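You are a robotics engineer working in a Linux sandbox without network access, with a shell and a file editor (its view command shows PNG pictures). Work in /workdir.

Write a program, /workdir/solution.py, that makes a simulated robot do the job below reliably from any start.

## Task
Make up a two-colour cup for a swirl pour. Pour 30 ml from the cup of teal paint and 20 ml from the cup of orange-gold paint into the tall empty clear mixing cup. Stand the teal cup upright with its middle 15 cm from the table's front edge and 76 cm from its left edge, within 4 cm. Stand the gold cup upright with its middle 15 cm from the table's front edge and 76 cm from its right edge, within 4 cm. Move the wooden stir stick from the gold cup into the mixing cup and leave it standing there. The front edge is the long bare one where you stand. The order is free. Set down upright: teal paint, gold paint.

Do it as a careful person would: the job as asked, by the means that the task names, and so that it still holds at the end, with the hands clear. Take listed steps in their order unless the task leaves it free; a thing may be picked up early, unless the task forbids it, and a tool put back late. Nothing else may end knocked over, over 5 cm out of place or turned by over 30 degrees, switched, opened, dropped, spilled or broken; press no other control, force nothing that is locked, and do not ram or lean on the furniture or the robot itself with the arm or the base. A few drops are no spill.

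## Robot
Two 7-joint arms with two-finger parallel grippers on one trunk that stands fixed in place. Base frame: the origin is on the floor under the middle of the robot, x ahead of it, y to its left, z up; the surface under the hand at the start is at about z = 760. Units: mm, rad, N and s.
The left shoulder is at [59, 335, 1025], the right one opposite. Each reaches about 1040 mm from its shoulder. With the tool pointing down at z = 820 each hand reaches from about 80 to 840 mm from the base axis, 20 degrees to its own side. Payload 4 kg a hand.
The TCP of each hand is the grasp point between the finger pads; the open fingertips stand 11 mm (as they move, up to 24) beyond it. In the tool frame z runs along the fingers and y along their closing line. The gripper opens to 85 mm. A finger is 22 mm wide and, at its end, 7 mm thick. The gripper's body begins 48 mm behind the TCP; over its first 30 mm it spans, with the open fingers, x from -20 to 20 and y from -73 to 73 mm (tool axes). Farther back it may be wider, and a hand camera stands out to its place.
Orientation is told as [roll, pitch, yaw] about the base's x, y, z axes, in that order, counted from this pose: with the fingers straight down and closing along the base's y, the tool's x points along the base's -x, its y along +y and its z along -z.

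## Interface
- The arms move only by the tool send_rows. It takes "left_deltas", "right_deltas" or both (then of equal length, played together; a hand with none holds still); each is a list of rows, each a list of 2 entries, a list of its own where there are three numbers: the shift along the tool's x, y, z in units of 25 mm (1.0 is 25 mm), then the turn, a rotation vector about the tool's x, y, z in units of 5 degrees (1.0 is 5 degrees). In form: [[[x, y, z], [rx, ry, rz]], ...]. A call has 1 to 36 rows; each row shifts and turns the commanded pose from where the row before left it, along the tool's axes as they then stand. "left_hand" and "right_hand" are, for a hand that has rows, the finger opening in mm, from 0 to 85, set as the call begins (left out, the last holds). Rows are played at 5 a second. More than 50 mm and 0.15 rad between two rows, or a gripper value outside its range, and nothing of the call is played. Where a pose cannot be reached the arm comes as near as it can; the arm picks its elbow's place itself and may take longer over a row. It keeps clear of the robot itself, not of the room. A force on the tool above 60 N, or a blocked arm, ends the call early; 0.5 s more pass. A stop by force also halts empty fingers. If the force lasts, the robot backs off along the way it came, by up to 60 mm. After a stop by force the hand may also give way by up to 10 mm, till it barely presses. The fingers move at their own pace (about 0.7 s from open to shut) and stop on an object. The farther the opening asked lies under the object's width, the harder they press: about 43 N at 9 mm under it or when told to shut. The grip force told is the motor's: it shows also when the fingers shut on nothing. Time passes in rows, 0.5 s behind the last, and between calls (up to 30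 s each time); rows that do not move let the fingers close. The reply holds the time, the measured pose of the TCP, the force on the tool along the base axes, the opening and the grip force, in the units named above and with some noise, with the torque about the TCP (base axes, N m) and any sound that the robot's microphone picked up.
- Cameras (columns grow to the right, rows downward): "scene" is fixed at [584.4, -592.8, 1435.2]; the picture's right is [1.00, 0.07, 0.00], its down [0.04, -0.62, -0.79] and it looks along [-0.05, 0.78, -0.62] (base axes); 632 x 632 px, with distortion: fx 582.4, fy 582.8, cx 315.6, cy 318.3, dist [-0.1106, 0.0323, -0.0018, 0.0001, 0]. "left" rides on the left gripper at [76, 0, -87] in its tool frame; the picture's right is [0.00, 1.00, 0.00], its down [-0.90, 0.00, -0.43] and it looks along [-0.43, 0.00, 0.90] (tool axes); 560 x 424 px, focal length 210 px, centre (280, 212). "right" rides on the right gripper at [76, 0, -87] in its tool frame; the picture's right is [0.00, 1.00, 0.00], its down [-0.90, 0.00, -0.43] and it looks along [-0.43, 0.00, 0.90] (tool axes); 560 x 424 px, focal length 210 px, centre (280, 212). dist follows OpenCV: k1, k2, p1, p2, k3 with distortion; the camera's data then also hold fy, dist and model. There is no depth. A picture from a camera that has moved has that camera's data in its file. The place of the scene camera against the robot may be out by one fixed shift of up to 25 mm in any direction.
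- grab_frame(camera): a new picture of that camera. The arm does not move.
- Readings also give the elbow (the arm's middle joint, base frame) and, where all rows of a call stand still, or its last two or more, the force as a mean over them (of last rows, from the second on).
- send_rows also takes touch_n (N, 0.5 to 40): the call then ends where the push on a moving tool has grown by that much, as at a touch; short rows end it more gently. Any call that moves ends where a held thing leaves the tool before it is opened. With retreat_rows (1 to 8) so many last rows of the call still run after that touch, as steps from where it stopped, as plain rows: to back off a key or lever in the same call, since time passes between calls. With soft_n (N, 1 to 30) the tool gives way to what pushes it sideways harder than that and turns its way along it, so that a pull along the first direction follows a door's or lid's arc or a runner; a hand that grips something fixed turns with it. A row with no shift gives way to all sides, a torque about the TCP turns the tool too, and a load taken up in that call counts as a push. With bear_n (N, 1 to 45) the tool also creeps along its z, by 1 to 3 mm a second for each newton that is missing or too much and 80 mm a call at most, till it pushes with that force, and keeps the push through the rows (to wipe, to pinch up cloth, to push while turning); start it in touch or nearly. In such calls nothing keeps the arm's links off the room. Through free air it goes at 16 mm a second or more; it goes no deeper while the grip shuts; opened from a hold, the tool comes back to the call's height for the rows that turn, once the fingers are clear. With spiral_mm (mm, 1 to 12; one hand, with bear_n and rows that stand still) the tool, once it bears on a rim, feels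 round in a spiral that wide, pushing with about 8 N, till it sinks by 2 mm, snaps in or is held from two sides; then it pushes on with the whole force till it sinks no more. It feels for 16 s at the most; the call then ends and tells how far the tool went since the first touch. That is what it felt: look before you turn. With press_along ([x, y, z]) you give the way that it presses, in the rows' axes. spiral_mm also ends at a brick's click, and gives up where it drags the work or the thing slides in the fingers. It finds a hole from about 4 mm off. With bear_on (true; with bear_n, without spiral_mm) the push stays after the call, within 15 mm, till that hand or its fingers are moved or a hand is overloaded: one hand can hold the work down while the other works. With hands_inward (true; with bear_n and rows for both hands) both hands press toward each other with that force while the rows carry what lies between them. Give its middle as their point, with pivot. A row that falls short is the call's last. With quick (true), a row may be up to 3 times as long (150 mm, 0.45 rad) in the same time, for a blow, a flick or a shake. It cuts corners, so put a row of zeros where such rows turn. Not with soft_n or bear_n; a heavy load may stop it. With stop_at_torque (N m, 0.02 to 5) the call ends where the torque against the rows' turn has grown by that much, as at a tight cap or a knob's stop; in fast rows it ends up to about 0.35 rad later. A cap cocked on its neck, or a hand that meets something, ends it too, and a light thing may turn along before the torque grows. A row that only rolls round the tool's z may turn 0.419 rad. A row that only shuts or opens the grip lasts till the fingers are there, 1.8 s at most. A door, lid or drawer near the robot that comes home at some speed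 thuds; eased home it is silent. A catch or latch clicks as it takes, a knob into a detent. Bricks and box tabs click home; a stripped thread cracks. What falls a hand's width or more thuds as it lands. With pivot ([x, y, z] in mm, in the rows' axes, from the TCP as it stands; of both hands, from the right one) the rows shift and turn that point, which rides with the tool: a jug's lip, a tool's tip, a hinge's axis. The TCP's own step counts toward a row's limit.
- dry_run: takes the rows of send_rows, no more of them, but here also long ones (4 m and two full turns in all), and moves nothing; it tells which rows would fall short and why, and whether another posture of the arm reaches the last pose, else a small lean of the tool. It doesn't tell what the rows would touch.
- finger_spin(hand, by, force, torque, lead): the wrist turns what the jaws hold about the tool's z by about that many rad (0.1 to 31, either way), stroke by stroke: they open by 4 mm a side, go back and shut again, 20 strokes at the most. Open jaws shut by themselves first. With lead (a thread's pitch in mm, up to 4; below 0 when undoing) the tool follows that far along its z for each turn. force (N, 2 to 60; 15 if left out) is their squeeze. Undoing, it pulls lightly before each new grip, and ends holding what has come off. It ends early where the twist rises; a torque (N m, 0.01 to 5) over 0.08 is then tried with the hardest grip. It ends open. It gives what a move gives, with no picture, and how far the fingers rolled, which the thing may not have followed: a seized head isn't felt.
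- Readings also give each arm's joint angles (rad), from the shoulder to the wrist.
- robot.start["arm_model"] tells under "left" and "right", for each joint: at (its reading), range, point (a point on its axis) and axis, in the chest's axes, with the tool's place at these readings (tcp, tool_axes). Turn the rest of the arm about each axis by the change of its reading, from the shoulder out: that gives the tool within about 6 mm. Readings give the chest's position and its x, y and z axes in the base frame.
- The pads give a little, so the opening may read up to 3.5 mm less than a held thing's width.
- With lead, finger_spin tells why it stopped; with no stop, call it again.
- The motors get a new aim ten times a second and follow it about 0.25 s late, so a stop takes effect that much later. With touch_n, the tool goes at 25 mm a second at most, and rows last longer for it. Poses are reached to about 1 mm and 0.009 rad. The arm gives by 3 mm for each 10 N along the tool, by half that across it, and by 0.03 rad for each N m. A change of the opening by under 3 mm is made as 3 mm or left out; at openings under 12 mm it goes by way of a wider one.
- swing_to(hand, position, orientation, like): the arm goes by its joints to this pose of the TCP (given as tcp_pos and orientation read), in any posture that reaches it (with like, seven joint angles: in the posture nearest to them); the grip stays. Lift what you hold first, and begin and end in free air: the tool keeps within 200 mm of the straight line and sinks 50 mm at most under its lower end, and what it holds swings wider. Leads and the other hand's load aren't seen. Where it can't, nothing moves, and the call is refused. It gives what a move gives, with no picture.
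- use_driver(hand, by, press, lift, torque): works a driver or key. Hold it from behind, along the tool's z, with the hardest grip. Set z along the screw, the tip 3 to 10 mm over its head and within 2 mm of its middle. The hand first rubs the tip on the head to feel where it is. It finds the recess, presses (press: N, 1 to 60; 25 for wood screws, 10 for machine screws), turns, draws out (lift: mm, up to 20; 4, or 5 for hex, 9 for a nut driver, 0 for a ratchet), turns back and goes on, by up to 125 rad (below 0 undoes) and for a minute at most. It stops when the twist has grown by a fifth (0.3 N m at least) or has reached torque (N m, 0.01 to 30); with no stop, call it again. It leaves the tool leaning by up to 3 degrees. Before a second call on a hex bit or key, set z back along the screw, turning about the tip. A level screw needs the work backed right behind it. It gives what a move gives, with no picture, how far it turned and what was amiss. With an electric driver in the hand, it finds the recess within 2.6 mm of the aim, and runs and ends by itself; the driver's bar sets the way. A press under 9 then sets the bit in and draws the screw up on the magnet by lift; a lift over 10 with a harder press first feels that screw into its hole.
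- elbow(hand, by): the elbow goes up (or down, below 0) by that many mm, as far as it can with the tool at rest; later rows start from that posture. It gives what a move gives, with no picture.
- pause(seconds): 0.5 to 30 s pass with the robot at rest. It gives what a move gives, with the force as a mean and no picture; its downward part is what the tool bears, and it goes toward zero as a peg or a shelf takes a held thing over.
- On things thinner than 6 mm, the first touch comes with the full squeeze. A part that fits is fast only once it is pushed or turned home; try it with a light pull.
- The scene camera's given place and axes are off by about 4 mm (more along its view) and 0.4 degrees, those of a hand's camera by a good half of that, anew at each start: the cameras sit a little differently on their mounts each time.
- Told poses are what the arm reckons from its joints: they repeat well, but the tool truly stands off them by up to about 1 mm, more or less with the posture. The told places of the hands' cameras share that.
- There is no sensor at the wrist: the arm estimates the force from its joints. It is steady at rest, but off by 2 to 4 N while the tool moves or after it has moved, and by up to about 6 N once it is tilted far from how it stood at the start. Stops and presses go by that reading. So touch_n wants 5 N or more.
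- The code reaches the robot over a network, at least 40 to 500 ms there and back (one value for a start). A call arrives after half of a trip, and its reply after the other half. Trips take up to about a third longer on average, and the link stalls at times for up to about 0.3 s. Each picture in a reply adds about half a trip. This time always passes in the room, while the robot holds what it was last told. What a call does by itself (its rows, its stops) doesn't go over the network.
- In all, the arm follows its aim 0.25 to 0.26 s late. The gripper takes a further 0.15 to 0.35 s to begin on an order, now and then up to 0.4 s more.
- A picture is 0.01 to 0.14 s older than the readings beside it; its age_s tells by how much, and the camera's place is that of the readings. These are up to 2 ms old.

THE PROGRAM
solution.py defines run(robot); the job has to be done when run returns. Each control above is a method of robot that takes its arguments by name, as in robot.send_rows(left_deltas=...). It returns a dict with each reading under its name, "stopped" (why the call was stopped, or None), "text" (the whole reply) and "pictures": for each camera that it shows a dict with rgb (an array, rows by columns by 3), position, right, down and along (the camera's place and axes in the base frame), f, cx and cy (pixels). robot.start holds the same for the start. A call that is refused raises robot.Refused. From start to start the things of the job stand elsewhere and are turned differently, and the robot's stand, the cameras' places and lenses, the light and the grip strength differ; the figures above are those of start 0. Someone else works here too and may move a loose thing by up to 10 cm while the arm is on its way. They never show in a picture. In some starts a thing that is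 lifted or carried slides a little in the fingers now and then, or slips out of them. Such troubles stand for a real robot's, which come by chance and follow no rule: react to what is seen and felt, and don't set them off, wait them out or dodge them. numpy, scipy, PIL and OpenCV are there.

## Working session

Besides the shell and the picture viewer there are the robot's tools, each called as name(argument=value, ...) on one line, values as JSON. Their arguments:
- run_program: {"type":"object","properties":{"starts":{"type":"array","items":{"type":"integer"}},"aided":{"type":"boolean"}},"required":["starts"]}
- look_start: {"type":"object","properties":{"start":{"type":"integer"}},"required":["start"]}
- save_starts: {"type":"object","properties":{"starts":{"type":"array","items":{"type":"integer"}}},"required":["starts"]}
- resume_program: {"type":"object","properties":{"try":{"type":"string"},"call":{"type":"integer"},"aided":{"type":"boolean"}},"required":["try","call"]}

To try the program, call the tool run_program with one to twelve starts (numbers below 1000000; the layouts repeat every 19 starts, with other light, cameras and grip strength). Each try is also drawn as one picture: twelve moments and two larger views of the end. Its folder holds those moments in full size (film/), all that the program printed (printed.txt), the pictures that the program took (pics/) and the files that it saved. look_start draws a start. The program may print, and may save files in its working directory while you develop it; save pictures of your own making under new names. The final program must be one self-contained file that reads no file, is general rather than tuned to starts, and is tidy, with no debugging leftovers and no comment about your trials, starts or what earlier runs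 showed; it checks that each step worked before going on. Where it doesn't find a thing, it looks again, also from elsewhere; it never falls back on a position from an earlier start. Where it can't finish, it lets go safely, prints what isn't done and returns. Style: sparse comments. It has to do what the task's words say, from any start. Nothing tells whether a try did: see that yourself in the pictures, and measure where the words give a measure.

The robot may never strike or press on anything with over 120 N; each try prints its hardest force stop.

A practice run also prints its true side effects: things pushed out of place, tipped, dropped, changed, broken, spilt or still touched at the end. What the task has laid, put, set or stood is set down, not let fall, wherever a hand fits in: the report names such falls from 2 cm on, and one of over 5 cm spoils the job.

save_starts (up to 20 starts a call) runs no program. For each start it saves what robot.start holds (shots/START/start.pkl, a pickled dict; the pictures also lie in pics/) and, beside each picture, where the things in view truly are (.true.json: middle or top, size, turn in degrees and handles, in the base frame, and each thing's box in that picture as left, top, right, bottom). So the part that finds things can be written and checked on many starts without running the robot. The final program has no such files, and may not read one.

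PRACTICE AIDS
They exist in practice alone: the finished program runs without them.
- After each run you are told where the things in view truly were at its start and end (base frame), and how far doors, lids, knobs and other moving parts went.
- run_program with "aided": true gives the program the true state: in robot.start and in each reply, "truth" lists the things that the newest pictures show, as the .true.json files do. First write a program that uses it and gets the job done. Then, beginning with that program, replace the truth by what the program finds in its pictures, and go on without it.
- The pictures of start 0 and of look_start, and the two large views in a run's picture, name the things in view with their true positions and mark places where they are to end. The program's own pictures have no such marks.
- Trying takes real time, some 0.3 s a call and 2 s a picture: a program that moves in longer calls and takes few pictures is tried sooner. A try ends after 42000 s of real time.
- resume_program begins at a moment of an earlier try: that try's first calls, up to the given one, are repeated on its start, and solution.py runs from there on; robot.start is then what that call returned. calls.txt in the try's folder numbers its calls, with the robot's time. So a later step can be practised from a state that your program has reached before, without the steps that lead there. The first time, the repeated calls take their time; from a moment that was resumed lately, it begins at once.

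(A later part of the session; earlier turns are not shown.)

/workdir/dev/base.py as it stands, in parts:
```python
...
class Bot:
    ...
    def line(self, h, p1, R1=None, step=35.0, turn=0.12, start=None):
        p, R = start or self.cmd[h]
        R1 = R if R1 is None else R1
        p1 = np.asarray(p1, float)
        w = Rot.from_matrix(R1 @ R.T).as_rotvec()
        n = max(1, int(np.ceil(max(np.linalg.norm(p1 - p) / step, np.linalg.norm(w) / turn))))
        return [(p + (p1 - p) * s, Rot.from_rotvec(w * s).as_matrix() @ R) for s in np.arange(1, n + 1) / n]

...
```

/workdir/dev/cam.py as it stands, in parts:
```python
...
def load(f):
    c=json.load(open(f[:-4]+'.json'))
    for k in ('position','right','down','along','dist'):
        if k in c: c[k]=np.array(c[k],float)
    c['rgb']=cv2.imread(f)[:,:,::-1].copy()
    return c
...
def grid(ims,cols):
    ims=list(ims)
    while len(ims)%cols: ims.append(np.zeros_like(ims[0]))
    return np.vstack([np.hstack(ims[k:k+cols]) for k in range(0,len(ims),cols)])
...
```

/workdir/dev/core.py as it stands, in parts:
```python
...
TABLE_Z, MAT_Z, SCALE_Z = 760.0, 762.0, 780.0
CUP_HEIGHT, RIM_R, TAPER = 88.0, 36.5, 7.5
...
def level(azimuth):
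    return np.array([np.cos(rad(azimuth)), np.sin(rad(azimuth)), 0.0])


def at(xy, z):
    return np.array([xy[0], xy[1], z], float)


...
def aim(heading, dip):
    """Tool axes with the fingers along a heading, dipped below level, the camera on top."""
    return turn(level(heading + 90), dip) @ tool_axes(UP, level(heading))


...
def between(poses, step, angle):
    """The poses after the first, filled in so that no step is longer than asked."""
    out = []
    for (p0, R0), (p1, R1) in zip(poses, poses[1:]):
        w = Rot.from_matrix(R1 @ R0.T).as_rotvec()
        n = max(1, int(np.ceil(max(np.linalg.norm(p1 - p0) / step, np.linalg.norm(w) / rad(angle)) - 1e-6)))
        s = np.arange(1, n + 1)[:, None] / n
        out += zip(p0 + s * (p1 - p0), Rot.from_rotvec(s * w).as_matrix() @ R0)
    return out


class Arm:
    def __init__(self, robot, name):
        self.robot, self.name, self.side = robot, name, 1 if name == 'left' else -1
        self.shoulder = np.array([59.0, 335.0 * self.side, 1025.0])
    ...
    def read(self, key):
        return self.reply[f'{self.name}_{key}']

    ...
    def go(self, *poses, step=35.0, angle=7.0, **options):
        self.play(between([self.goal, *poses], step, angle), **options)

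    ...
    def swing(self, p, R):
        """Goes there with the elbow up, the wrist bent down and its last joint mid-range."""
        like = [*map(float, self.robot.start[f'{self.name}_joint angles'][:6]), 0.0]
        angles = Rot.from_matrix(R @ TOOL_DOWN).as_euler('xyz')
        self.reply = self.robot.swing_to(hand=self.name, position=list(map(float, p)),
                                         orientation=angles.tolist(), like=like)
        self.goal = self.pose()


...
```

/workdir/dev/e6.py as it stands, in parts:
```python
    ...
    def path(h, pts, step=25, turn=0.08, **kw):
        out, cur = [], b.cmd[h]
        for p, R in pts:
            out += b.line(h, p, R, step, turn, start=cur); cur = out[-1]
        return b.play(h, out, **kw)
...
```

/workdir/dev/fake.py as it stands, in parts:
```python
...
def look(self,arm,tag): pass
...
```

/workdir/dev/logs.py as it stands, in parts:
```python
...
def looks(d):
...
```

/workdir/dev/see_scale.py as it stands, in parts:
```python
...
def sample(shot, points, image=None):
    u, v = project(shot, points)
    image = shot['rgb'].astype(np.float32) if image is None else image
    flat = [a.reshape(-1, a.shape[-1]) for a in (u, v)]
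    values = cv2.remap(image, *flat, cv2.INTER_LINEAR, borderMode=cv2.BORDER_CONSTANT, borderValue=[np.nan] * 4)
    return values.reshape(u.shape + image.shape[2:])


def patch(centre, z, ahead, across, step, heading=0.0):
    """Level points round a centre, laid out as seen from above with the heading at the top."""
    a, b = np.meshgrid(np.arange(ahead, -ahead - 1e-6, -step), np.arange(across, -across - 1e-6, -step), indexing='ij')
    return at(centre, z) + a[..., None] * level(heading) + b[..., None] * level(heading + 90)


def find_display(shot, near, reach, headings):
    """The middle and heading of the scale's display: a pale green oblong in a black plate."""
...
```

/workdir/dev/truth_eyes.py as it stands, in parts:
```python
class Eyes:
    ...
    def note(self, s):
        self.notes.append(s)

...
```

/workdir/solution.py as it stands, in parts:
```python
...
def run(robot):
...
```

```bash
cd /workdir; cat dev/job.py; cat dev/truth_eyes.py
```

```text
class Job:
    def __init__(self, robot):
        self.robot = robot
        self.left, self.right = Arm(robot, 'left'), Arm(robot, 'right')
        self.cups, self.sticks, self.others, self.goals = {}, {}, [], {}

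    def floor(self, xy):
        """The height that a cup stands at there."""
        if np.linalg.norm(xy - self.plate) < 70:
            return SCALE_Z
        return MAT_Z if xy[0] > self.front + 265 else TABLE_Z

    def rim(self, xy):
        return at(xy, self.floor(xy) + CUP_HEIGHT)

    def obstacles(self, *without):
        cups = [(xy, STICK_CUP if name in self.sticks else BARE_CUP) for name, xy in self.cups.items() if name not in without]
        return cups + self.others

    def stick_obstacles(self, name):
        if name not in self.sticks:
            return []
        foot, azimuth, lean = self.sticks[name]
        across, _, along = stick_axes(azimuth, lean).T
        points = [foot + along * d + across * s for d in range(40, 151, 10) for s in (-6, 0, 6)]
        return [(p[:2], ([762, p[2]], [2, 2])) for p in points]

    def workable(self, arm, poses, spheres, obstacles, gap):
        path = between([arm.goal, *poses], 20, 8)
        return arm.spans(path[2:] + poses) and clearance(path[1:] + poses, spheres, obstacles) >= gap and arm.reaches(poses)

    def rest(self, arm):
        p, R = arm.goal
        park = np.array([470, self.middle + 420 * arm.side, 1010]), aim(-10 * arm.side, 70)
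        arm.go((at(p, max(p[2], 940)), R), park)

    def carry_poses(self, name, start, end, way, end_way, slant):
        points = route(start, end, self.obstacles(name))
        heights = np.interp(np.linalg.norm(points - self.plate, axis=1), [170, 215], [SCALE_Z, MAT_Z]) + CUP_HEIGHT + 7
        ways = np.linspace(way, end_way, len(points))
        return [hold_pose(at(xy, z), w, slant) for xy, z, w in zip(points, heights, ways)]

    def plan_pinch(self, arm, name, grips, end):
        """The first of these grips with room to go in by the cup's wall and to carry it on."""
        xy = self.cups[name]
        around = self.obstacles(name)
        for gap, (way, slant) in itertools.product((6, 2), grips):
            hold = hold_pose(self.rim(xy), way, slant)
            down = between([self.over(hold, way, 80), hold], 8, 8)
            if not arm.spans(down) or clearance(down, hand_spheres(STRADDLE), around + self.stick_obstacles(name)) < gap:
                continue
            for end_way in (way, way - 35 * np.sign(slant), way - 70 * np.sign(slant)):
                carry = self.carry_poses(name, xy, end, way, end_way, slant)
                if arm.spans(carry + [shifted(carry[-1], UP * 70)]) and clearance(carry, hand_spheres(5, slant), around) >= gap and arm.reaches([down[0], hold] + carry):
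                    return way, slant, end_way
        raise Trouble(f'no way to take the {name} cup')

    @staticmethod
    def over(hold, way, height):
        return shifted(hold, (UP - level(way) * np.tan(rad(TAPER))) * height)

    def take_cup(self, arm, name, grips, end):
        way, slant, end_way = self.plan_pinch(arm, name, grips, end)
        high = self.over(hold_pose(self.rim(self.cups[name]), way, slant), way, 80)
        arm.go(high, width=STRADDLE)
        self.eyes.cup(arm, name, 'high')
        arm.settle()
        arm.go(self.over(hold_pose(self.rim(self.cups[name]), way, slant), way, 40), step=20)
        self.eyes.cup(arm, name, 'low')
        hold = hold_pose(self.rim(self.cups[name]), way, slant)
        arm.go(self.over(hold, way, 30), hold, step=10)
        arm.grip(0)
        self.held = way, slant
        self.eyes.held(arm, name, 'pinched')
        return end_way

    def carry(self, arm, name, end, end_way):
        way, slant = self.held
        poses = self.carry_poses(name, self.cups[name], end, way, end_way, slant)
        arm.go(poses[0], step=4)
        arm.play(between(poses, 35, 7))
        self.cups[name], self.held = end, (end_way, slant)

    def put_cup(self, arm, name):
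        way, slant = self.held
        self.eyes.held(arm, name, 'carried')
        hold = hold_pose(self.rim(self.cups[name]), way, slant)
        arm.settle()
        try:
            arm.go(hold, step=2, touch_n=6.0)
        except Trouble:
            self.eyes.note('touch')
        arm.grip(STRADDLE)
        arm.go(self.over(arm.goal, way, 70), step=14)
        self.eyes.cup(arm, name, 'put')

    def move_cup(self, arm, name, grips, end):
        self.carry(arm, name, end, self.take_cup(arm, name, grips, end))
        self.put_cup(arm, name)

    def fetch(self, arm, name):
        """Brings a cup, stick and all, to its place at the front."""
        bearing = np.degrees(np.arctan2(*(self.cups[name] - arm.shoulder[:2])[::-1]))
        grips = [(bearing + np.sign(s) * w, s) for s in (-15 * arm.side, -28 * arm.side, 15 * arm.side, 28 * arm.side)
                 for w in (-35, -20, -50, -5, -65, 10, -80, 25)]
        self.move_cup(arm, name, grips, self.goals[name])
        self.rest(arm)

    def draw_stick(self, name):
        arm = self.left
        arm.go((at(self.cups[name] + [-30, 40], 975), aim(-10, 70)), width=24)
        self.eyes.stick(arm, name, 'far')
        for side, slant in itertools.product((1, -1), (0, 20, -20, 40)):
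            pinch = stick_pose(*self.sticks[name], side, slant)
            way_in = [shifted(pinch, -pinch[1][:, 2] * 50), pinch, shifted(pinch, UP * 105)]
            if self.workable(arm, way_in, hand_spheres(24), self.obstacles(name), 5):
                break
        else:
            raise Trouble(f'no way to take the {name} stick')
        arm.go(way_in[0], step=25)
        self.eyes.stick(arm, name, 'near')
        pinch = stick_pose(*self.sticks[name], side, slant)
        arm.settle()
        arm.go(shifted(pinch, -pinch[1][:, 2] * 50), pinch, step=12)
        arm.grip(0)
        foot, azimuth, lean = self.sticks.pop(name)
        self.stick_grip = azimuth, side, slant
        arm.go(stick_pose(foot + UP * 8, azimuth, lean, side, slant), step=4)
        arm.go(stick_pose(at(self.cups[name], 866), azimuth, 20, side, slant), step=15)
        self.eyes.look(arm, name + ' stick up')
        for azimuth in (azimuth, 90, 45, 135, 0, 180, -45):
            wait = stick_pose(np.array([self.front + 230, self.middle + 370, 866]), azimuth, 20, side, slant)
            if self.workable(arm, [wait], hand_spheres(2), self.obstacles(), 5):
                break
        arm.go(wait, step=30)
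        self.eyes.note(f"stick {side} {slant} az {azimuth:.0f} {arm.read('width')}")

    def stand_stick(self, name, into):
        arm = self.left
        azimuth, side, slant = self.stick_grip
        xy = self.cups[into]
        for azimuth in azimuth + np.array([0, 30, -30, 60, -60, 90, -90]):
            foot = at(xy, self.floor(xy) + 5) - level(azimuth) * 11
            poses = [stick_pose(foot + UP * h, azimuth, 24, side, slant) for h in (100, 15, 0)]
            if self.workable(arm, poses, hand_spheres(2), self.obstacles(into), 5):
                break
        else:
            raise Trouble('no way to stand the stick')
        arm.go(poses[0], step=30)
        self.eyes.cup(arm, into, 'stick over')
        self.eyes.look(self.right, name + ' stick over')
        arm.settle()
        arm.go(*poses[:2], step=15)
        arm.go(poses[2], step=5)
        arm.grip(30)
        arm.go(shifted(arm.goal, -arm.goal[1][:, 2] * 55), step=12)
        self.sticks[into] = foot, azimuth, 30
        self.eyes.look(arm, name + ' stick in')
        self.rest(arm)

    def weigh(self, name):
        """Stands the held cup on the scale and reads it."""
        arm = self.right
        self.carry(arm, name, self.plate, -65)
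        self.put_cup(arm, name)
        arm.go((at(self.display + [-45, 0], 940), aim(0, 62)), width=60)
        return self.eyes.grams(arm, name)

    def plan_pour(self, name):
        arm, mix = self.right, self.cups['mix']
        for way, side in itertools.product((-100, -115, -85, -130), (-120, -150, -90, 180, 150, 120)):
            station = mix + level(side)[:2] * 120
            carry = self.carry_poses(name, self.cups[name], station, self.held[0], way, POUR_SLANT)
            over = pour_pose(self.rim(mix), way, 35)
            rise = [carry[-1], hold_pose(at(station, self.rim(mix)[2] + 100), way, tilt=20), over]
            tip = [pour_pose(self.rim(mix), way, t) for t in (50, 60, 70, 86)]
            path = carry + between(rise + tip, 15, 5)
            if arm.spans(path) and clearance(path, hand_spheres(5, POUR_SLANT), self.obstacles(name)) >= 6 and arm.reaches(carry[::3] + rise + tip):
                return station, way, rise
        raise Trouble('no room to pour')

    def pour(self, name, tilt, off=0):
        arm = self.right
        station, way, rise = self.plan_pour(name)
        self.carry(arm, name, station, way)
        self.eyes.cup(arm, 'mix', 'station')
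        arm.go(*rise[1:], step=22, angle=5)
        self.eyes.cup(arm, 'mix', 'over')
        self.eyes.held(arm, name, 'over')
        arm.settle()
        tip = lambda tilts: [pour_pose(self.rim(self.cups['mix']) + [-off, 0, 0], way, t) for t in tilts]
        arm.go(*tip([35, 50]), step=15, angle=5)
        arm.play(tip([*np.linspace(50, tilt, 11)[1:], *[tilt] * 18, *np.linspace(tilt, 45, 9)[1:]]))
        self.eyes.held(arm, name, 'poured')
        arm.go(*tip([35] * 3), *rise[1::-1], step=22, angle=5)
        self.eyes.note(f"POUR {tilt} way {way} st {np.round(station - self.cups['mix'])} j {np.round(arm.read('joint angles')[4:], 1)}")

    def dose(self, name):
        arm = self.right
        grips = [(w, POUR_SLANT) for w in (-65, -50, -80, -35, -100, -20)]
        self.take_cup(arm, name, grips, self.plate)
        self.weigh(name)
        for tilt, off in self.eyes.tilts(name):
            self.take_cup(arm, name, grips, self.cups['mix'] + [-60, -104])
            self.pour(name, tilt, off)
            self.weigh(name)
        self.move_cup(arm, name, grips, self.goals[name])
        self.rest(arm)

    def survey(self):
        for arm in (self.left, self.right):
            arm.swing([400, 620 * arm.side, 1100], aim(55 * arm.side, 62))
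            self.eyes.look(arm, 'corner')
        self.right.go((np.array([500, -450, 1040]), aim(0, 62)))
        self.eyes.look(self.right, 'scale')
        for arm in (self.left, self.right):
            arm.go((np.array([560, 160 * arm.side, 1000]), aim(-12 * arm.side, 55)))
            self.eyes.look(arm, 'survey')
            self.eyes.survey()
            self.rest(arm)
            self.eyes.look(arm, 'rest')

    def run(self):
        self.survey()
        for name, arm, into in (('teal', self.left, 'teal'), ('gold', self.right, 'mix')):
            self.fetch(arm, name)
            self.draw_stick(name)
            self.dose(name)
            self.stand_stick(name, into)
            self.eyes.flush()
        for arm in (self.left, self.right):
            self.eyes.look(arm, 'end')


class Eyes:
    def __init__(self, job):
        self.job, self.robot = job, job.robot
        self.T = {t['name']: t for t in self.robot.start['truth']}
        tab = self.T['bare table front']['top']
        job.front, job.middle = tab[0] - 127, tab[1]
        job.goals = {'teal': np.array([job.front + 150, job.middle + 150]), 'gold': np.array([job.front + 150, job.middle - 150])}
        job.display = np.array([job.front + 299, job.middle - 500])
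        job.plate = job.display + [90, 0]
        self.log, self.notes = [], []
        self.rng = np.random.default_rng(int(self.robot.start['pictures']['scene']['rgb'].sum()))

    def look(self, arm, tag):
        import json
        r = self.robot.grab_frame(camera=arm.name)
        self.T.update({x['name']: x for x in r['truth']})
        self.log.append(dict(cam=arm.name, tag=tag, position=list(map(float, r['pictures'][arm.name]['position'])), seen=[x['name'] for x in r['truth']],
                             truth={k: t for k, t in self.T.items() if 'cup' in k or 'stick' in k or 'jug' in k or 'table' in k}, width=arm.read('width'), pose=[x.tolist() for x in arm.pose()]))
        json.dump(self.log, open('log.json', 'w'))

    def key(self, name):
        return 'empty mixing cup' if name == 'mix' else name + ' paint cup'

    def survey(self):
        j = self.job
        for n in ('teal', 'gold', 'mix'):
            j.cups[n] = np.array(self.T[self.key(n)]['centre'][:2])
            if n != 'mix' and n + ' stir stick' in self.T: self.true_stick(n)
        j.others = [(np.array(t['centre'][:2]), STICK_CUP) for k, t in self.T.items() if k.endswith('paint cup') and k[:4] not in ('teal', 'gold')]
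        j.others.append((np.array([j.front + 493, j.middle - 252]), JUG))

    def true_stick(self, name):
        st = self.T[name + ' stir stick']; az = st['yaw'] + 90
        if level(az)[:2] @ (np.array(st['centre'][:2]) - self.job.cups[name]) < 0: az += 180
        az = (az + 90) % 360 - 90
        self.job.sticks[name] = np.array(st['centre']) - stick_axes(az, st['tilt'])[:, 2] * 75, az, st['tilt']

    def cup(self, arm, name, tag):
        self.look(arm, f'{name} {tag}')
        xy = np.array(self.T[self.key(name)]['centre'][:2])
        if np.linalg.norm(xy - self.job.cups[name]) > 3.5: self.note(f'{name} {tag} OFF {np.round(xy - self.job.cups[name])}')
        self.job.cups[name] = xy

    def stick(self, arm, name, tag):
        self.look(arm, f'{name} stick {tag}')
        self.true_stick(name)

    def held(self, arm, name, tag):
        self.look(arm, f'{name} {tag}')
        c = self.T[self.key(name)]; p, R = arm.pose(); g, G = wall_pinch(self.job.held[1])
        C = R @ G.T
        d = C.T @ (np.array(c['centre']) - p) + g + UP * 44
        t = np.degrees(np.arccos(C[2, 2]))
        if tag == 'pinched': self.note(f"w{arm.read('width')}")
        if np.abs(d).max() > 2.5 or abs(c['tilt'] - t) > 1.5 or tag in ('over', 'poured'): self.note(f"{tag}{np.round(d).astype(int)}t{c['tilt'] - t:.0f}")

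    def grams(self, arm, name):
        self.look(arm, name + ' display')

    def note(self, s):
        self.notes.append(s)

    def flush(self):
        print(*self.notes, sep='; '); self.notes = []

    def tilts(self, name):
        return TILTS(self.rng, name)


def run(robot):
    job = Job(robot)
    try: job.run()
    except (Trouble, robot.Refused) as e:
        import traceback; job.eyes.flush(); print(e, [f'{f.name}:{f.lineno}' for f in traceback.extract_tb(e.__traceback__)][2:])
```

```bash
cd /workdir; cat dev/see_scale.py dev/t_scale.py dev/mkdigits.py dev/fake.py dev/ik.py dev/logs.py dev/mont.py dev/cam.py
```

```text
def project(shot, points):
    """Columns and rows of points in a hand camera's picture; NaN where they are out of view or behind the hand."""
    q = np.asarray(points, float) - shot['position']
    depth = q @ shot['along']
    with np.errstate(divide='ignore', invalid='ignore'):
        u = shot['cx'] + shot['f'] * (q @ shot['right']) / depth
        v = shot['cy'] + shot['f'] * (q @ shot['down']) / depth
    return np.where(depth > 10, u, -1e4).astype(np.float32), np.where(depth > 10, v, -1e4).astype(np.float32)


def sample(shot, points, image=None):
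    u, v = project(shot, points)
    image = shot['rgb'].astype(np.float32) if image is None else image
    flat = [a.reshape(-1, a.shape[-1]) for a in (u, v)]
    values = cv2.remap(image, *flat, cv2.INTER_LINEAR, borderMode=cv2.BORDER_CONSTANT, borderValue=[np.nan] * 4)
    return values.reshape(u.shape + image.shape[2:])


def patch(centre, z, ahead, across, step, heading=0.0):
    """Level points round a centre, laid out as seen from above with the heading at the top."""
    a, b = np.meshgrid(np.arange(ahead, -ahead - 1e-6, -step), np.arange(across, -across - 1e-6, -step), indexing='ij')
    return at(centre, z) + a[..., None] * level(heading) + b[..., None] * level(heading + 90)


def find_display(shot, near, reach, headings):
    """The middle and heading of the scale's display: a pale green oblong in a black plate."""
    step = 1.0 if reach < 60 else 2.0
    inside = patch((0, 0), 0, 17, 36, step)
    model = ((np.abs(inside[..., 0]) < 12.2) & (np.abs(inside[..., 1]) < 30)).astype(np.float32)
    best = 0.0, None, None
    for heading in headings:
        points = patch(near, SCALE_Z + 1, reach + 17, reach + 36, step, heading)
        green = np.nan_to_num(sample(shot, points)[..., 1])
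        green = ndimage.grey_closing(green, int(5 / step) | 1)
        score = cv2.matchTemplate(green, model, cv2.TM_CCOEFF_NORMED)
        mean = lambda mask: cv2.matchTemplate(green, mask / mask.sum(), cv2.TM_CCORR)
        score[mean(model) < 1.8 * mean(1 - model) + 10] = 0
        i, j = np.unravel_index(score.argmax(), score.shape)
        if score[i, j] > best[0]:
            best = score[i, j], points[i + model.shape[0] // 2, j + model.shape[1] // 2, :2], heading
    return best
import sys; sys.path.insert(0,'dev')
from logs import *
import cam
exec(open('dev/core.py').read()); exec(open('dev/see_scale.py').read())
ims=[]
import time
for d in sys.argv[1:]:
    if os.path.exists(d+'/log.json') if (os:=__import__('os')) else 0: fs=[(e['file'],e['tag']) for e in looks(d) if e['tag'].endswith('display') or e['tag']=='scale']
    else: fs=[(f,'old') for f in sorted(glob.glob(d+'/pics/*right.png'))[1:] if (c:=json.load(open(f[:-4]+'.json')))['position'][1]<-400 and c['along'][2]<-0.88]
    for f,tag in fs:
        c=load(f); t=time.time()
        s,xy,h=find_display(c,[590,-500],200,range(-30,31,6))
        s2,xy2,h2=find_display(c,xy,8,np.arange(h-5,h+5.1,1))
        print(f[5:],tag,round(s,2),xy,h,round(s2,2),xy2.round(1),h2,round(time.time()-t,2))
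        if tag!='scale': ims.append(np.clip(sample(c,patch(xy2,781,14,32,1/3,h2))[...,::-1],0,255).astype(np.uint8))
cv2.imwrite('dev/a.png',cam.grid(ims,7)); np.save('dev/disp.npy',np.array(ims))
import numpy as np,cv2
ims=np.load('dev/disp.npy')[...,1].astype(np.float32)
vals=[76,66,60,79,74,65,72,87,54,52,54,49,39,87,87,54,54,89,90,68,68,73,64,57,40,73,72,62,49,66,63,63,52,67,67,61,54,59,58]
g=ims[0][22:72,118:164]
cells={d:[] for d in range(10)}; offs=[]
for im,v in zip(ims,vals):
    s=cv2.matchTemplate(im[14:80,108:176],g,cv2.TM_CCOEFF_NORMED); i,j=np.unravel_index(s.argmax(),s.shape); dy,dx=i-8,j-10
    offs.append((dy,dx))
    for d,x in zip(str(v),(36,70)):
        c=im[11+dy:62+dy,x+dx:x+dx+36]; lo,hi=np.percentile(c,[3,90]); cells[int(d)].append((hi-c)/(hi-lo))
print(np.mean(offs,0),np.std(offs,0))
M=[np.mean(cells[d],0) for d in range(10)]
cv2.imwrite('dev/a.png',cv2.resize(np.clip(np.hstack(M),0,1)*255,None,fx=3,fy=3))
B=[cv2.resize(m,(12,17),interpolation=cv2.INTER_AREA)>0.55 for m in M]
for r in range(17): print(' '.join(''.join('#' if x else '.' for x in b[r]) for b in B))
# offline stand-in for the robot: kinematics only, to check plans and joint paths
import sys,json,pickle,numpy as np
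src=open('/workdir/dev/ik.py').read().split('TAPER=7.5')[0]
exec(src)
exec(open('/workdir/dev/job.py').read()); exec(open('/workdir/dev/truth_eyes.py').read())
class Fake:
    class Refused(Exception): pass
    def __init__(s,front,mid,mix):
        s.q={n:np.array(M[n]['at']) for n in('left','right')}; s.cmd={n:fk(n,s.q[n])[:2] for n in s.q}; s.t=0; s.ext={n:[] for n in s.q}
        T=[dict(name='bare table front',top=[front+127,mid,760]),dict(name='empty mixing cup',centre=[*mix,806],tilt=0)]
        for n,x,y in(('copper',479,255),('teal',481,154),('violet',486,56),('berry',486,-39),('gold',494,-130)):
            T+=[dict(name=n+' paint cup',centre=[front+x,mid+y,806],tilt=0),dict(name=n+' stir stick',centre=[front+x,mid+y+19,831],yaw=180,tilt=30)]
        s.start=dict(s.rd(),truth=T,pictures={'scene':{'rgb':np.zeros(3)}})
    def rd(s):
        r={'stopped':None}
        for n in s.q:
            p,R=fk(n,s.q[n])[:2]; r.update({n+'_tcp_pos':p,n+'_orientation':Rot.from_matrix(R@TOOL_DOWN).as_euler('xyz'),n+'_width':5,n+'_joint angles':s.q[n]})
        return r
    def run(s,kw,keep):
        n='left' if 'left_deltas' in kw else 'right'; pose=s.cmd[n]; q=s.q[n]; worst=0
        assert len(kw[n+'_deltas'])<=36
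        for d,w in kw[n+'_deltas']:
            if keep: assert np.linalg.norm(d)<=2 and np.linalg.norm(w)*rad(5)<=.15,(d,w)
            new=pose[0]+pose[1]@np.array(d)*25,pose[1]@Rot.from_rotvec(np.array(w)*rad(5)).as_matrix()
            for x in between([pose,new],50,10):
                q1,e=ik(n,x,q); worst=max(worst,e)
                if keep: s.ext[n].append(np.r_[q1,np.abs(q1-q).max()])
                q=q1
            pose=new
        if keep: s.q[n],s.cmd[n]=q,pose; s.t+=.2*len(kw[n+'_deltas'])+.7
        return worst
    def send_rows(s,**kw): s.run(kw,True); return s.rd()
    def dry_run(s,**kw): return {'text':'every row is in reach' if s.run(kw,False)<1 else 'no'}
    def pause(s,seconds): s.t+=1; return s.rd()
    def swing_to(s,hand,position,orientation,like):
        pose=np.array(position),Rot.from_euler('xyz',orientation).as_matrix()@TOOL_DOWN
        s.q[hand],e=ik(hand,pose,like,400); s.cmd[hand]=pose; return s.rd()
def look(self,arm,tag): pass
def cup(self,arm,name,tag):
    if name in self.job.sticks and tag=='put':
        self.job.sticks[name]=at(self.job.cups[name],766)-level(self.az)*18,self.az,30
def held(self,arm,name,tag):
    if tag=='pinched': self.w0=self.job.held[0]; self.note(f'{name}{np.round(self.job.held)}')
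    if tag=='carried': self.az=90+self.job.held[0]-self.w0
Eyes.look=look; Eyes.cup=cup; Eyes.held=held; Eyes.stick=lambda *a:None
TILTS=lambda rng,name:[(80,0)]
if __name__=='__main__':
  for front,mid,mix in ((340,0,(702,19)),(240,-50,(551,-65)),(340,50,(700,69)),(340,-50,(660,-69)),(240,50,(600,69))):
    r=Fake(front,mid,mix); print('==',front,mid); run(r)
    for n in r.q:
        E=np.array(r.ext[n]); print(n,'j5',np.round([E[:,4].min(),E[:,4].max()],1),'j6',np.round([E[:,5].min(),E[:,5].max()],1),'j7',np.round([E[:,6].min(),E[:,6].max()],1),'step',E[:,7].max().round(2),'t',int(r.t))
import pickle,sys,numpy as np
exec(open('/workdir/dev/core.py').read())
S=pickle.load(open('/workdir/shots/0/start.pkl','rb'))
M=S['arm_model']
def fk(name,q):
    m=M[name]; R=np.eye(3); t=np.zeros(3); P=[];A=[]
    for p,a,q0,qi in zip(np.array(m['point']),np.array(m['axis']),m['at'],q):
        p=R@p+t; a=R@a; P.append(p);A.append(a)
        Q=Rot.from_rotvec(a*(qi-q0)).as_matrix(); R=Q@R; t=Q@(t-p)+p
    tcp=R@np.array(m['tcp'])+t
    J=np.vstack([np.cross(A,tcp-np.array(P)).T/300,np.array(A).T])
    return tcp+[0,0,1025],R@np.array(m['tool_axes']).T,J,np.array(P)+[0,0,1025]
def ik(name,pose,q,n=60):
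    q=np.array(q,float); lim=np.array(M[name]['range']); mid=lim.mean(1); half=(lim[:,1]-lim[:,0])/2
    for i in range(n):
        p,R,J,_=fk(name,q)
        e=np.r_[(pose[0]-p)/300,Rot.from_matrix(pose[1]@R.T).as_rotvec()]
        if np.linalg.norm(e)<2e-4 and i>3: break
        Ji=J.T@np.linalg.inv(J@J.T+1e-3*np.eye(6))
        g=-((q-mid)/half)**7*0.05
        q=np.clip(q+np.clip(Ji@e+(np.eye(7)-Ji@J)@g,-.2,.2),lim[:,0],lim[:,1])
    return q,np.linalg.norm(e)*300
TAPER=7.5
def cup_axes(way,tilt):
    w=level(way); n=np.cross(UP,w)
    return turn(n,tilt)@np.column_stack([w,n,UP])
def wall_grip(slant,depth=4):
    down=np.array([np.sin(rad(TAPER)),0,-np.cos(rad(TAPER))]); n=np.array([0,1.,0])
    z=down*np.cos(rad(slant))+n*np.sin(rad(slant)); x=n*np.cos(rad(slant))-down*np.sin(rad(slant))
    return np.array([-35,0,0])+down*depth-n*(2+depth)*np.tan(rad(slant))*0.8,np.column_stack([x,np.cross(z,x),z])
def hand_at(lip,way,tilt,slant=30):
    C=cup_axes(way,tilt); g,G=wall_grip(slant)
    return lip+C@(g-[36.5,0,0]),C@G
def stand(xy,way,z=850,slant=30): return hand_at(at(xy,z)+level(way)*36.5,way,0,slant)
def trace(name,poses,q):
    out=[]
    for a,b in zip(poses,poses[1:]):
        worst=0
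        for p in between([a,b],30,8):
            q,e=ik(name,p,q); worst=max(worst,e)
        w=b[0]-b[1][:,2]*310
        print(np.round(q,2),'err',round(worst,1),'stretch',int(np.linalg.norm(w-[59,335*SIDE[name],1025])))
    return q
if __name__=='__main__':
    for front,mid,mix in ((340,0,(702,19)),(240,-50,(551,-65)),(340,50,(700,69))):
        rest=(np.array([560,mid-300,1010.]),aim(35,25)); q,e=ik('right',rest,ELBOW_UP,300)
        for col,xy,w0 in (('teal',(front+481,mid+154),-35),('gold',(front+494,mid-130),-20)):
            print(front,mid,col)
            g=(front+150,mid+(150 if col=='teal' else -150)); st=(mix[0]-40,mix[1]+(120 if col=='teal' else -120))
            P=[rest,stand(xy,w0,960),stand(xy,w0),stand(st,w0),stand(st,-80),hand_at(at(st,915),-120,30),hand_at(at(mix,915),-150,45),hand_at(at(mix,880),-150,78),hand_at(at(mix,915),-150,45),stand(st,-80),stand(g,-90)]
            trace('right',P,q)
import sys,glob,json,numpy as np,cv2
sys.path.insert(0,'/workdir/dev')
from cam import *
def looks(d):
    log=json.load(open(d+'/log.json'))
    fs=sorted(f for f in glob.glob(d+'/pics/*.png') if not f.split('/')[-1].startswith('000'))
    info=[(f,json.load(open(f[:-4]+'.json'))) for f in fs]
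    out=[];i=0
    for e in log:
        for j in range(i,len(info)):
            f,c=info[j]
            if f.endswith(e['cam']+'.png') and np.abs(np.array(c['position'])-e['position']).max()<0.3:
                e['file']=f; out.append(e); i=j+1 ; break
    return out
if __name__=='__main__':
    for d in sys.argv[1:]:
        L=looks(d); print(d,len(L),len(json.load(open(d+'/log.json'))),len(glob.glob(d+'/pics/*.png')))
import sys,cv2,numpy as np,glob
# mont.py out cols scale [crop=x0,y0,x1,y1] files...
out,cols,scale=sys.argv[1],int(sys.argv[2]),float(sys.argv[3]); a=sys.argv[4:]
crop=None
if a[0].startswith('crop='): crop=list(map(int,a[0][5:].split(','))); a=a[1:]
ims=[]
for f in a:
    im=cv2.imread(f)
    if crop: im=im[crop[1]:crop[3],crop[0]:crop[2]]
    im=cv2.resize(im,None,fx=scale,fy=scale,interpolation=cv2.INTER_CUBIC if scale>=1 else cv2.INTER_AREA)
    cv2.putText(im,f.split('/')[-1][:-4],(3,14),0,0.5,(0,255,255),1); ims.append(im)
h=max(i.shape[0] for i in ims); w=max(i.shape[1] for i in ims)
ims=[cv2.copyMakeBorder(i,0,h-i.shape[0],0,w-i.shape[1],0) for i in ims]
while len(ims)%cols: ims.append(np.zeros_like(ims[0]))
cv2.imwrite(out,np.vstack([np.hstack(ims[k:k+cols]) for k in range(0,len(ims),cols)]))
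import json,cv2,numpy as np
def load(f):
    c=json.load(open(f[:-4]+'.json'))
    for k in ('position','right','down','along','dist'):
        if k in c: c[k]=np.array(c[k],float)
    c['rgb']=cv2.imread(f)[:,:,::-1].copy()
    return c
def project(c,P):
    q=np.asarray(P,float)-c['position']
    z=q@c['along']; x=q@c['right']/z; y=q@c['down']/z
    if 'dist' in c:
        k1,k2,p1,p2,k3=c['dist']; r2=x*x+y*y; g=1+r2*(k1+r2*(k2+r2*k3))
        x,y=x*g+2*p1*x*y+p2*(r2+2*x*x),y*g+p1*(r2+2*y*y)+2*p2*x*y
    return np.stack([c['cx']+c['f']*x,c['cy']+c.get('fy',c['f'])*y],-1)
def rect(f,c0,s=4,zr=(755,860),w=40):
    c=load(f); d=np.array([*c0,0])-c['position']; d[2]=0; d/=np.linalg.norm(d); e=np.cross(d,[0,0,1])
    uu,zz=np.meshgrid(np.arange(-w,w,1/s),np.arange(zr[1],zr[0],-1/s))
    uv=project(c,np.array([*c0,0])+uu[...,None]*e+zz[...,None]*np.array([0,0,1])).astype(np.float32)
    im=cv2.remap(c['rgb'][:,:,::-1],uv[...,0],uv[...,1],cv2.INTER_CUBIC)
    for z in range(760,zr[1],10): y=int((zr[1]-z)*s); cv2.line(im,(0,y),(10,y),(0,255,0)); cv2.putText(im,str(z),(10,y+4),0,.35,(0,255,255))
    cv2.putText(im,f.split('/')[-1][:-4],(50,14),0,.5,(0,255,255))
    return im
def grid(ims,cols):
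    ims=list(ims)
    while len(ims)%cols: ims.append(np.zeros_like(ims[0]))
    return np.vstack([np.hstack(ims[k:k+cols]) for k in range(0,len(ims),cols)])
def top(c,z,x0,x1,y0,y1,s):
    yy,xx=np.meshgrid(np.arange(y1,y0,-1/s),np.arange(x1,x0,-1/s))
    uv=project(c,np.stack([xx,yy,0*xx+z],-1)).astype(np.float32)
    im=cv2.remap(c['rgb'][:,:,::-1],uv[...,0],uv[...,1],cv2.INTER_CUBIC)
    for x in range(x0//20*20+20,x1,20): v=int((x1-x)*s); cv2.line(im,(0,v),(8,v),(0,255,0)); cv2.putText(im,str(x),(8,v+4),0,.35,(0,0,255))
    for y in range(y0//20*20+20,y1,20): v=int((y1-y)*s); cv2.line(im,(v,0),(v,8),(0,255,0)); cv2.putText(im,str(y),(v-12,20),0,.35,(0,0,255))
    return im
```

View /workdir/start0/pics/000_scene.png

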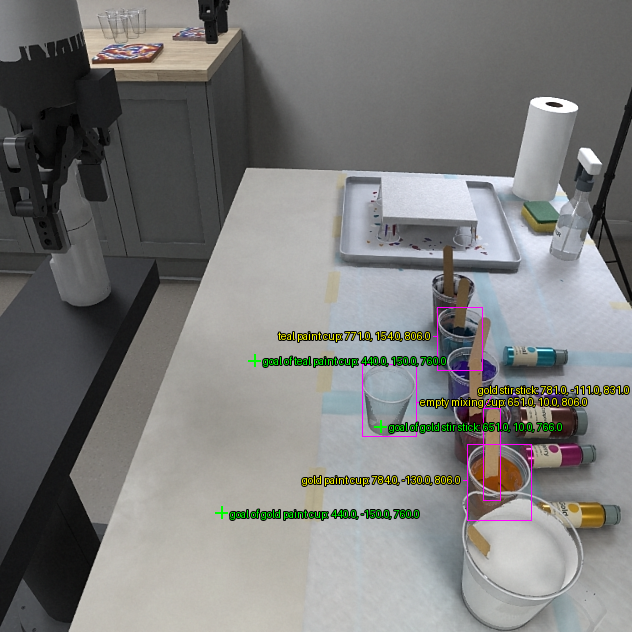

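```bash
cd /workdir; python3 - <<'E'
import re
s=open('dev/core.py').read()
s=s.replace("""        like = [*map(float, self.robot.start[f'{self.name}_joint angles'][:6]), 0.0]
""","""        like = [-0.9, 0.4, -0.2, 1.5, 0.0, 1.0, 0.0]
""")
open('dev/core.py','w').write(s)
s=open('dev/job.py').read()
s=s.replace("park = np.array([470, self.middle + 420 * arm.side, 1010]), aim(-10 * arm.side, 70)","park = np.array([520, self.middle + 420 * arm.side, 985]), aim(-10 * arm.side, 70)")
s=s.replace("arm.swing([400, 620 * arm.side, 1100], aim(55 * arm.side, 62))","arm.swing([470, 700 * arm.side, 1040], aim(75 * arm.side, 60))")
s=s.replace("self.right.go((np.array([500, -450, 1040]), aim(0, 62)))","self.right.go((np.array([540, -480, 1020]), aim(0, 62)))")
s=s.replace("np.array([560, 160 * arm.side, 1000]), aim(-12 * arm.side, 55)","np.array([600, 150 * arm.side, 1000]), aim(-12 * arm.side, 52)")
s=s.replace("+ CUP_HEIGHT + 7","+ CUP_HEIGHT + 13")
s=s.replace("arm.go((at(self.display + [-45, 0], 940), aim(0, 62)), width=60)","arm.go((at(self.display - level(-25)[:2] * 57, 925), aim(-25, 65)), width=60)\n        self.eyes.look(arm, name + ' display')\n        arm.go((at(self.display - level(-25)[:2] * 57, 840), aim(-25, 65)))")
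open('dev/job.py','w').write(s)
E
time python3 dev/fake.py; grep -h "joint" runs/018_start9/calls.txt | head -3
```

```text
== 340 0
teal[ 22. -15.]; stick 1 0 az 90 5; teal[-65.  15.]; teal[-65.  15.]; POUR 80 way -100 st [ -60. -104.] j [ 0.5  1.1 -1. ]; teal[-65.  15.]
gold[-5. 28.]; stick 1 0 az 90 5; gold[-65.  15.]; gold[-65.  15.]; POUR 80 way -100 st [ -60. -104.] j [ 0.6  1.1 -1. ]; gold[-65.  15.]
left j5 [-0.2  0.6] j6 [0.3 1.5] j7 [-1.2  0.8] step 0.2 t 302
right j5 [-0.2  0.9] j6 [0.  1.3] j7 [-1.1  1.3] step 0.25 t 302
== 240 -50
teal[ 16. -15.]; stick 1 0 az 90 5; teal[-65.  15.]; teal[-65.  15.]; POUR 80 way -100 st [ -60. -104.] j [ 0.7  0.8 -1.3]; teal[-65.  15.]
gold[ 8. 15.]; stick 1 0 az 90 5; gold[-65.  15.]; gold[-65.  15.]; POUR 80 way -100 st [ -60. -104.] j [ 0.8  0.9 -1.4]; gold[-65.  15.]
left j5 [-0.4  0.7] j6 [0.2 1.3] j7 [-1.4  0.7] step 0.25 t 303
right j5 [-0.2  1.2] j6 [-0.3  1.2] j7 [-1.4  1.3] step 0.27 t 303
== 340 50
teal[ 25. -15.]; stick 1 0 az 90 5; teal[-65.  15.]; teal[-65.  15.]; POUR 80 way -100 st [ -60. -104.] j [ 0.5  1.2 -1. ]; teal[-65.  15.]
gold[-2. 28.]; stick 1 0 az 90 5; gold[-65.  15.]; gold[-65.  15.]; POUR 80 way -100 st [ -60. -104.] j [ 0.6  1.2 -1.1]; gold[-65.  15.]
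left j5 [-0.2  0.6] j6 [0.3 1.5] j7 [-1.1  0.8] step 0.17 t 302
right j5 [-0.2  0.9] j6 [-0.   1.4] j7 [-1.1  1.3] step 0.31 t 302
== 340 -50
teal[ 18. -15.]; stick 1 0 az 90 5; teal[-65.  15.]; teal[-65.  15.]; POUR 80 way -100 st [ -60. -104.] j [ 0.5  0.9 -1. ]; teal[-65.  15.]
gold[-9. 15.]; stick 1 0 az 90 5; gold[-65.  15.]; gold[-65.  15.]; POUR 80 way -100 st [ -60. -104.] j [ 0.6  0.9 -1. ]; gold[-65.  15.]
left j5 [-0.2  0.6] j6 [0.3 1.4] j7 [-1.2  0.9] step 0.25 t 302
right j5 [-0.2  0.8] j6 [0.1 1.4] j7 [-1.   1.2] step 0.25 t 302
== 240 50
teal[ 24. -15.]; stick 1 0 az 90 5; teal[-65.  15.]; teal[-65.  15.]; POUR 80 way -100 st [ -60. -104.] j [ 0.6  1.1 -1.3]; teal[-65.  15.]
gold[ 1. 15.]; stick 1 0 az 90 5; gold[-65.  15.]; gold[-65.  15.]; POUR 80 way -100 st [ -60. -104.] j [ 0.8  1.1 -1.4]; gold[-65.  15.]
left j5 [-0.3  0.7] j6 [0.1 1.4] j7 [-1.4  0.9] step 0.21 t 303
right j5 [-0.2  1.5] j6 [-0.5  1.4] j7 [-1.8  0.9] step 0.42 t 303
real	0m10.568s
user	0m10.315s
sys	0m0.197s
```

```bash
cd /workdir; python3 dev/mkdigits.py; python3 - <<'E'
import numpy as np,cv2,sys
sys.path.insert(0,'dev'); import cam
ims=np.load('dev/disp.npy'); cv2.imwrite('dev/b.png',cam.grid(list(ims[:21]),7))
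E
```

```text
[ 1.41025641 -0.43589744] [1.14842029 1.15013649]
............ ............ ............ ............ ............ ..##........ ............ ............ ...###...... ............
..######.... ...####..... ..#######... ..######.... .....###.... ########.... ..######.... ##########.. .#######.... .#######....
.####.###... ..#####..... .###..###... .###.####... ....#####... ###......... .###..###... .#########.. ###...###... .###..###...
.##....###.. .##.###..... .##....###.. .##....###.. ....#####... ##.......... .##......... .......##... ##.....##... ###....##...
.##....###.. ....###..... .......###.. .......###.. ...######... ##.......... ###......... ......###... ##.....##... ###....###..
###....###.. ....###..... .......###.. .......##... ..##..###... ###......... ###......... ......##.... ###...###... ##.....###..
###....###.. ....###..... .......##... .....####... ..#...###... ########.... #######..... .....##..... .#######.... ###....###..
###....###.. ....###..... .....####... ....####.... .##...###... #########... #########... ....###..... .#######.... ###...####..
###....###.. ....###..... ....####.... .....####... .#....###... ......###... ###...###... ....##...... ####.####... .#########..
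###....###.. ....###..... ...###...... .......##... ##....###... .......##... ###....###.. ...###...... ##.....##... ...#######..
###....###.. ....###..... ..###....... .......###.. ##########.. .......###.. ###....###.. ...###...... ##.....###.. .......###..
.##....###.. ....###..... .###........ .......###.. ##########.. .......##... ###....###.. ...##....... ##.....###.. .......##...
.###...##... ....###..... .###........ ###....###.. ......###... ##....###... .##....##... ..###....... ###...###... .##...###...
..#######... ..########.. ##########.. .########... ......###... ########.... .########... ..###....... #########... .#######....
...#####.... ..########.. ##########.. ..######.... .......#.... .######..... ..######.... ..###....... .#######.... ..#####.....
............ ............ ............ ............ ............ ............ ............ ............ ............ ............
............ ............ ............ ............ ............ ............ ............ ............ ............ ............[ WARN:0@0.047] global loadsave.cpp:1063 imwrite_ Unsupported depth image for selected encoder is fallbacked to CV_8U.
```

View /workdir/dev/b.png

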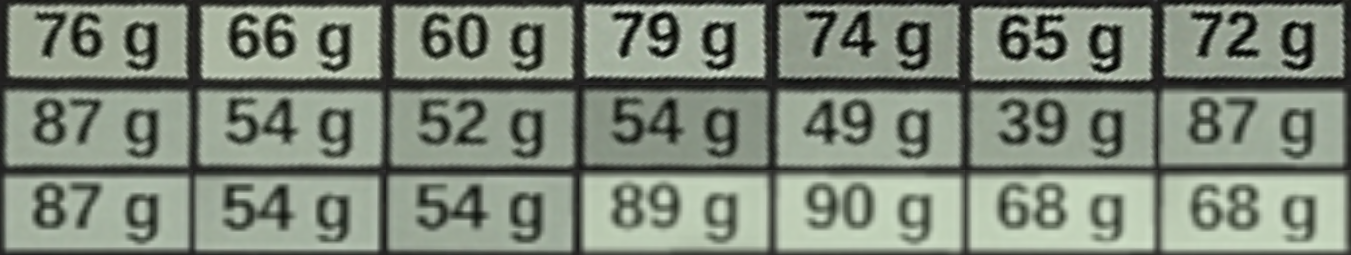

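```bash
cd /workdir; python3 - <<'E'
import subprocess
rows=subprocess.run(['python3','dev/mkdigits.py'],capture_output=True,text=True).stdout.split('\n')[1:]
rows=[' '.join(c[:10] for c in r.split(' ')) for r in rows[1:15]]
txt='\n\nDIGITS = """\n'+'\n'.join(rows)+'\n"""\n'
txt+='''

def read_display(shot, centre, heading):
    """The number shown, or None where a digit is not plain."""
    ink = -np.nan_to_num(sample(shot, patch(centre, SCALE_Z + 1, 14, 32, 1 / 3, heading))[..., 1])
    ink = cv2.GaussianBlur(ink, (0, 0), 1.0)
    glyphs = np.array([[[c == '#' for c in word] for word in line.split()] for line in DIGITS.split('\\n')[1:-1]])
    glyphs = [np.kron(np.pad(glyphs[:, d], 1), np.ones((3, 3))).astype(np.float32) for d in range(10)]
    scores = np.array([cv2.matchTemplate(ink, cv2.GaussianBlur(g, (0, 0), 1.8), cv2.TM_CCOEFF_NORMED) for g in glyphs])
    for count in (3, 2):
        lefts = [int(33 + 34 * k - 17 * (count - 2)) for k in range(count)]
        fits = np.array([scores[:, 5:21, x - 7:x + 8].max((1, 2)) for x in lefts])
        ranked = np.sort(fits, axis=1)
        read_display.dbg = ranked[:, -1].min(), (ranked[:, -1] - ranked[:, -2]).min()
        if ranked[:, -1].min() > 0.8 and (ranked[:, -1] - ranked[:, -2]).min() > 0.02:
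            return int(''.join(map(str, fits.argmax(1))))
    return None
'''
open('dev/see_scale.py','a').write(txt)
E
cat > dev/t_read.py <<'E'
import sys,os; sys.path.insert(0,'dev')
from logs import *
import cam
exec(open('dev/core.py').read()); exec(open('dev/see_scale.py').read())
for d in sys.argv[1:]:
    if os.path.exists(d+'/log.json'): fs=[e['file'] for e in looks(d) if e['tag'].endswith('display')]
    else: fs=[f for f in sorted(glob.glob(d+'/pics/*right.png'))[1:] if (c:=json.load(open(f[:-4]+'.json')))['position'][1]<-400 and c['along'][2]<-0.88]
    out=[]
    for f in fs:
        c=load(f)
        s,xy,h=find_display(c,[590,-500],120,range(-12,13,6))
        if xy is None: continue
        s2,xy2,h2=find_display(c,xy,8,np.arange(h-5,h+5.1,1))
        out.append(f"{read_display(c,xy2,h2)}({read_display.dbg[0]:.2f},{read_display.dbg[1]:.2f})")
    if out: print(d,*out)
E
python3 dev/t_read.py runs/0{07,08,09,10,11,12,13,14,15,16,17,18}_* 2>&1 | tail -30
```

```text
runs/008_start11 66(0.95,0.15) 63(0.95,0.15) 63(0.95,0.17) 52(0.94,0.14)
runs/008_start12 67(0.94,0.12) 67(0.93,0.13) 61(0.96,0.15) 54(0.92,0.16)
runs/008_start13 59(0.94,0.18) 58(0.92,0.16)
runs/008_start8 73(0.95,0.24) 64(0.95,0.17) 57(0.94,0.18) 40(0.95,0.24)
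runs/008_start9 73(0.95,0.21) 72(0.96,0.33) 62(0.96,0.15) 49(0.95,0.16)
runs/011_start116 76(0.95,0.14)
runs/011_start14 87(0.94,0.18)
runs/011_start217 79(0.94,0.20)
runs/011_start5 68(0.91,0.14)
runs/013_start116 76(0.94,0.13) 66(0.94,0.13) 60(0.94,0.13)
runs/013_start14 87(0.93,0.18) 54(0.92,0.17) 52(0.94,0.17) 54(0.94,0.18) 49(0.96,0.21) 39(0.93,0.17)
runs/013_start217 79(0.93,0.19) 74(0.93,0.33) 65(0.92,0.11) 72(0.95,0.35)
runs/013_start5 68(0.94,0.15) 57(0.95,0.17) 47(0.96,0.28)
runs/013_start9 69(0.95,0.16) 64(0.95,0.16) 56(0.94,0.15) 69(0.95,0.17)
runs/018_start14 87(0.93,0.16) 87(0.93,0.14) 54(0.90,0.14) 54(0.92,0.16)
runs/018_start3 89(0.92,0.15) 90(0.94,0.20) 68(0.93,0.14) 68(0.91,0.14)
```

```bash
cd /workdir; python3 - <<'E'
s=open('dev/truth_eyes.py').read()
s=s.replace("""        self.log.append(dict(""","""        self.shot = r['pictures'][arm.name]
        self.log.append(dict(""")
s=s.replace("""        self.look(arm, name + ' display')

""","""        out = []
        for k in range(3):
            if k == 0: self.look(arm, name + ' display')
            else: self.shot = self.robot.grab_frame(camera=arm.name)['pictures'][arm.name]
            s, xy, h = find_display(self.shot, self.job.display, 12, np.arange(-3, 3.1, 1))
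            out.append(None if xy is None else read_display(self.shot, xy, h))
        self.note('G' + '/'.join(map(str, out)))
        good = [g for g in out if g]
        self.weights = getattr(self, 'weights', {})
        self.weights.setdefault(name, []).append(np.mean(good) if good else 70)

""")
s=s.replace("""        return TILTS(self.rng, name)""","""        w0 = self.weights[name][0]
        guess = lambda w: float(np.interp(w, [15, 25, 39, 47, 54, 63, 74], [85, 81, 76, 73.5, 71.5, 69, 66]))
        t = round(guess(w0 - (33 if name == 'teal' else 22)) + self.rng.uniform(-1.5, 1), 1)
        yield t, 0
        t = round(t + self.rng.uniform(-1.5, 2), 1)
        yield t, 0
        if name == 'gold' and self.rng.random() < 0.6: yield 86, 130""")
s=s.replace("""        if tag == 'pinched': self.note(f"w{arm.read('width')}")
        if np.abs(d).max() > 2.5 or abs(c['tilt'] - t) > 1.5 or tag in ('over', 'poured'): self.note(f"{tag}{np.round(d).astype(int)}t{c['tilt'] - t:.0f}")""",
"""        self.log[-1].update(held=list(map(float, self.job.held)), d=d.tolist(), dt=c['tilt'] - t)
        if np.abs(d).max() > 3.5 or abs(c['tilt'] - t) > 3: self.note(f"{tag}{np.round(d).astype(int)}t{c['tilt'] - t:.0f}")""")
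open('dev/truth_eyes.py','w').write(s)
s=open('dev/job.py').read()
s=s.replace("""self.eyes.note(f"POUR {tilt} way {way} st {np.round(station - self.cups['mix'])} j {np.round(arm.read('joint angles')[4:], 1)}")""","""self.eyes.note(f"POUR {tilt}" + (' spill' if off else '') + (f' way {way}' if way != -100 else ''))""")
s=s.replace("""        self.eyes.note(f"stick {side} {slant} az {azimuth:.0f} {arm.read('width')}")\n""","")
s=s.replace("+ [-off, 0, 0]","+ [-off, 0, off / 8]")
open('dev/job.py','w').write(s)
E
cat dev/core.py dev/see_scale.py dev/job.py dev/truth_eyes.py > solution.py; python3 -c "import ast;ast.parse(open('solution.py').read())"
```

```text
(no output)
```

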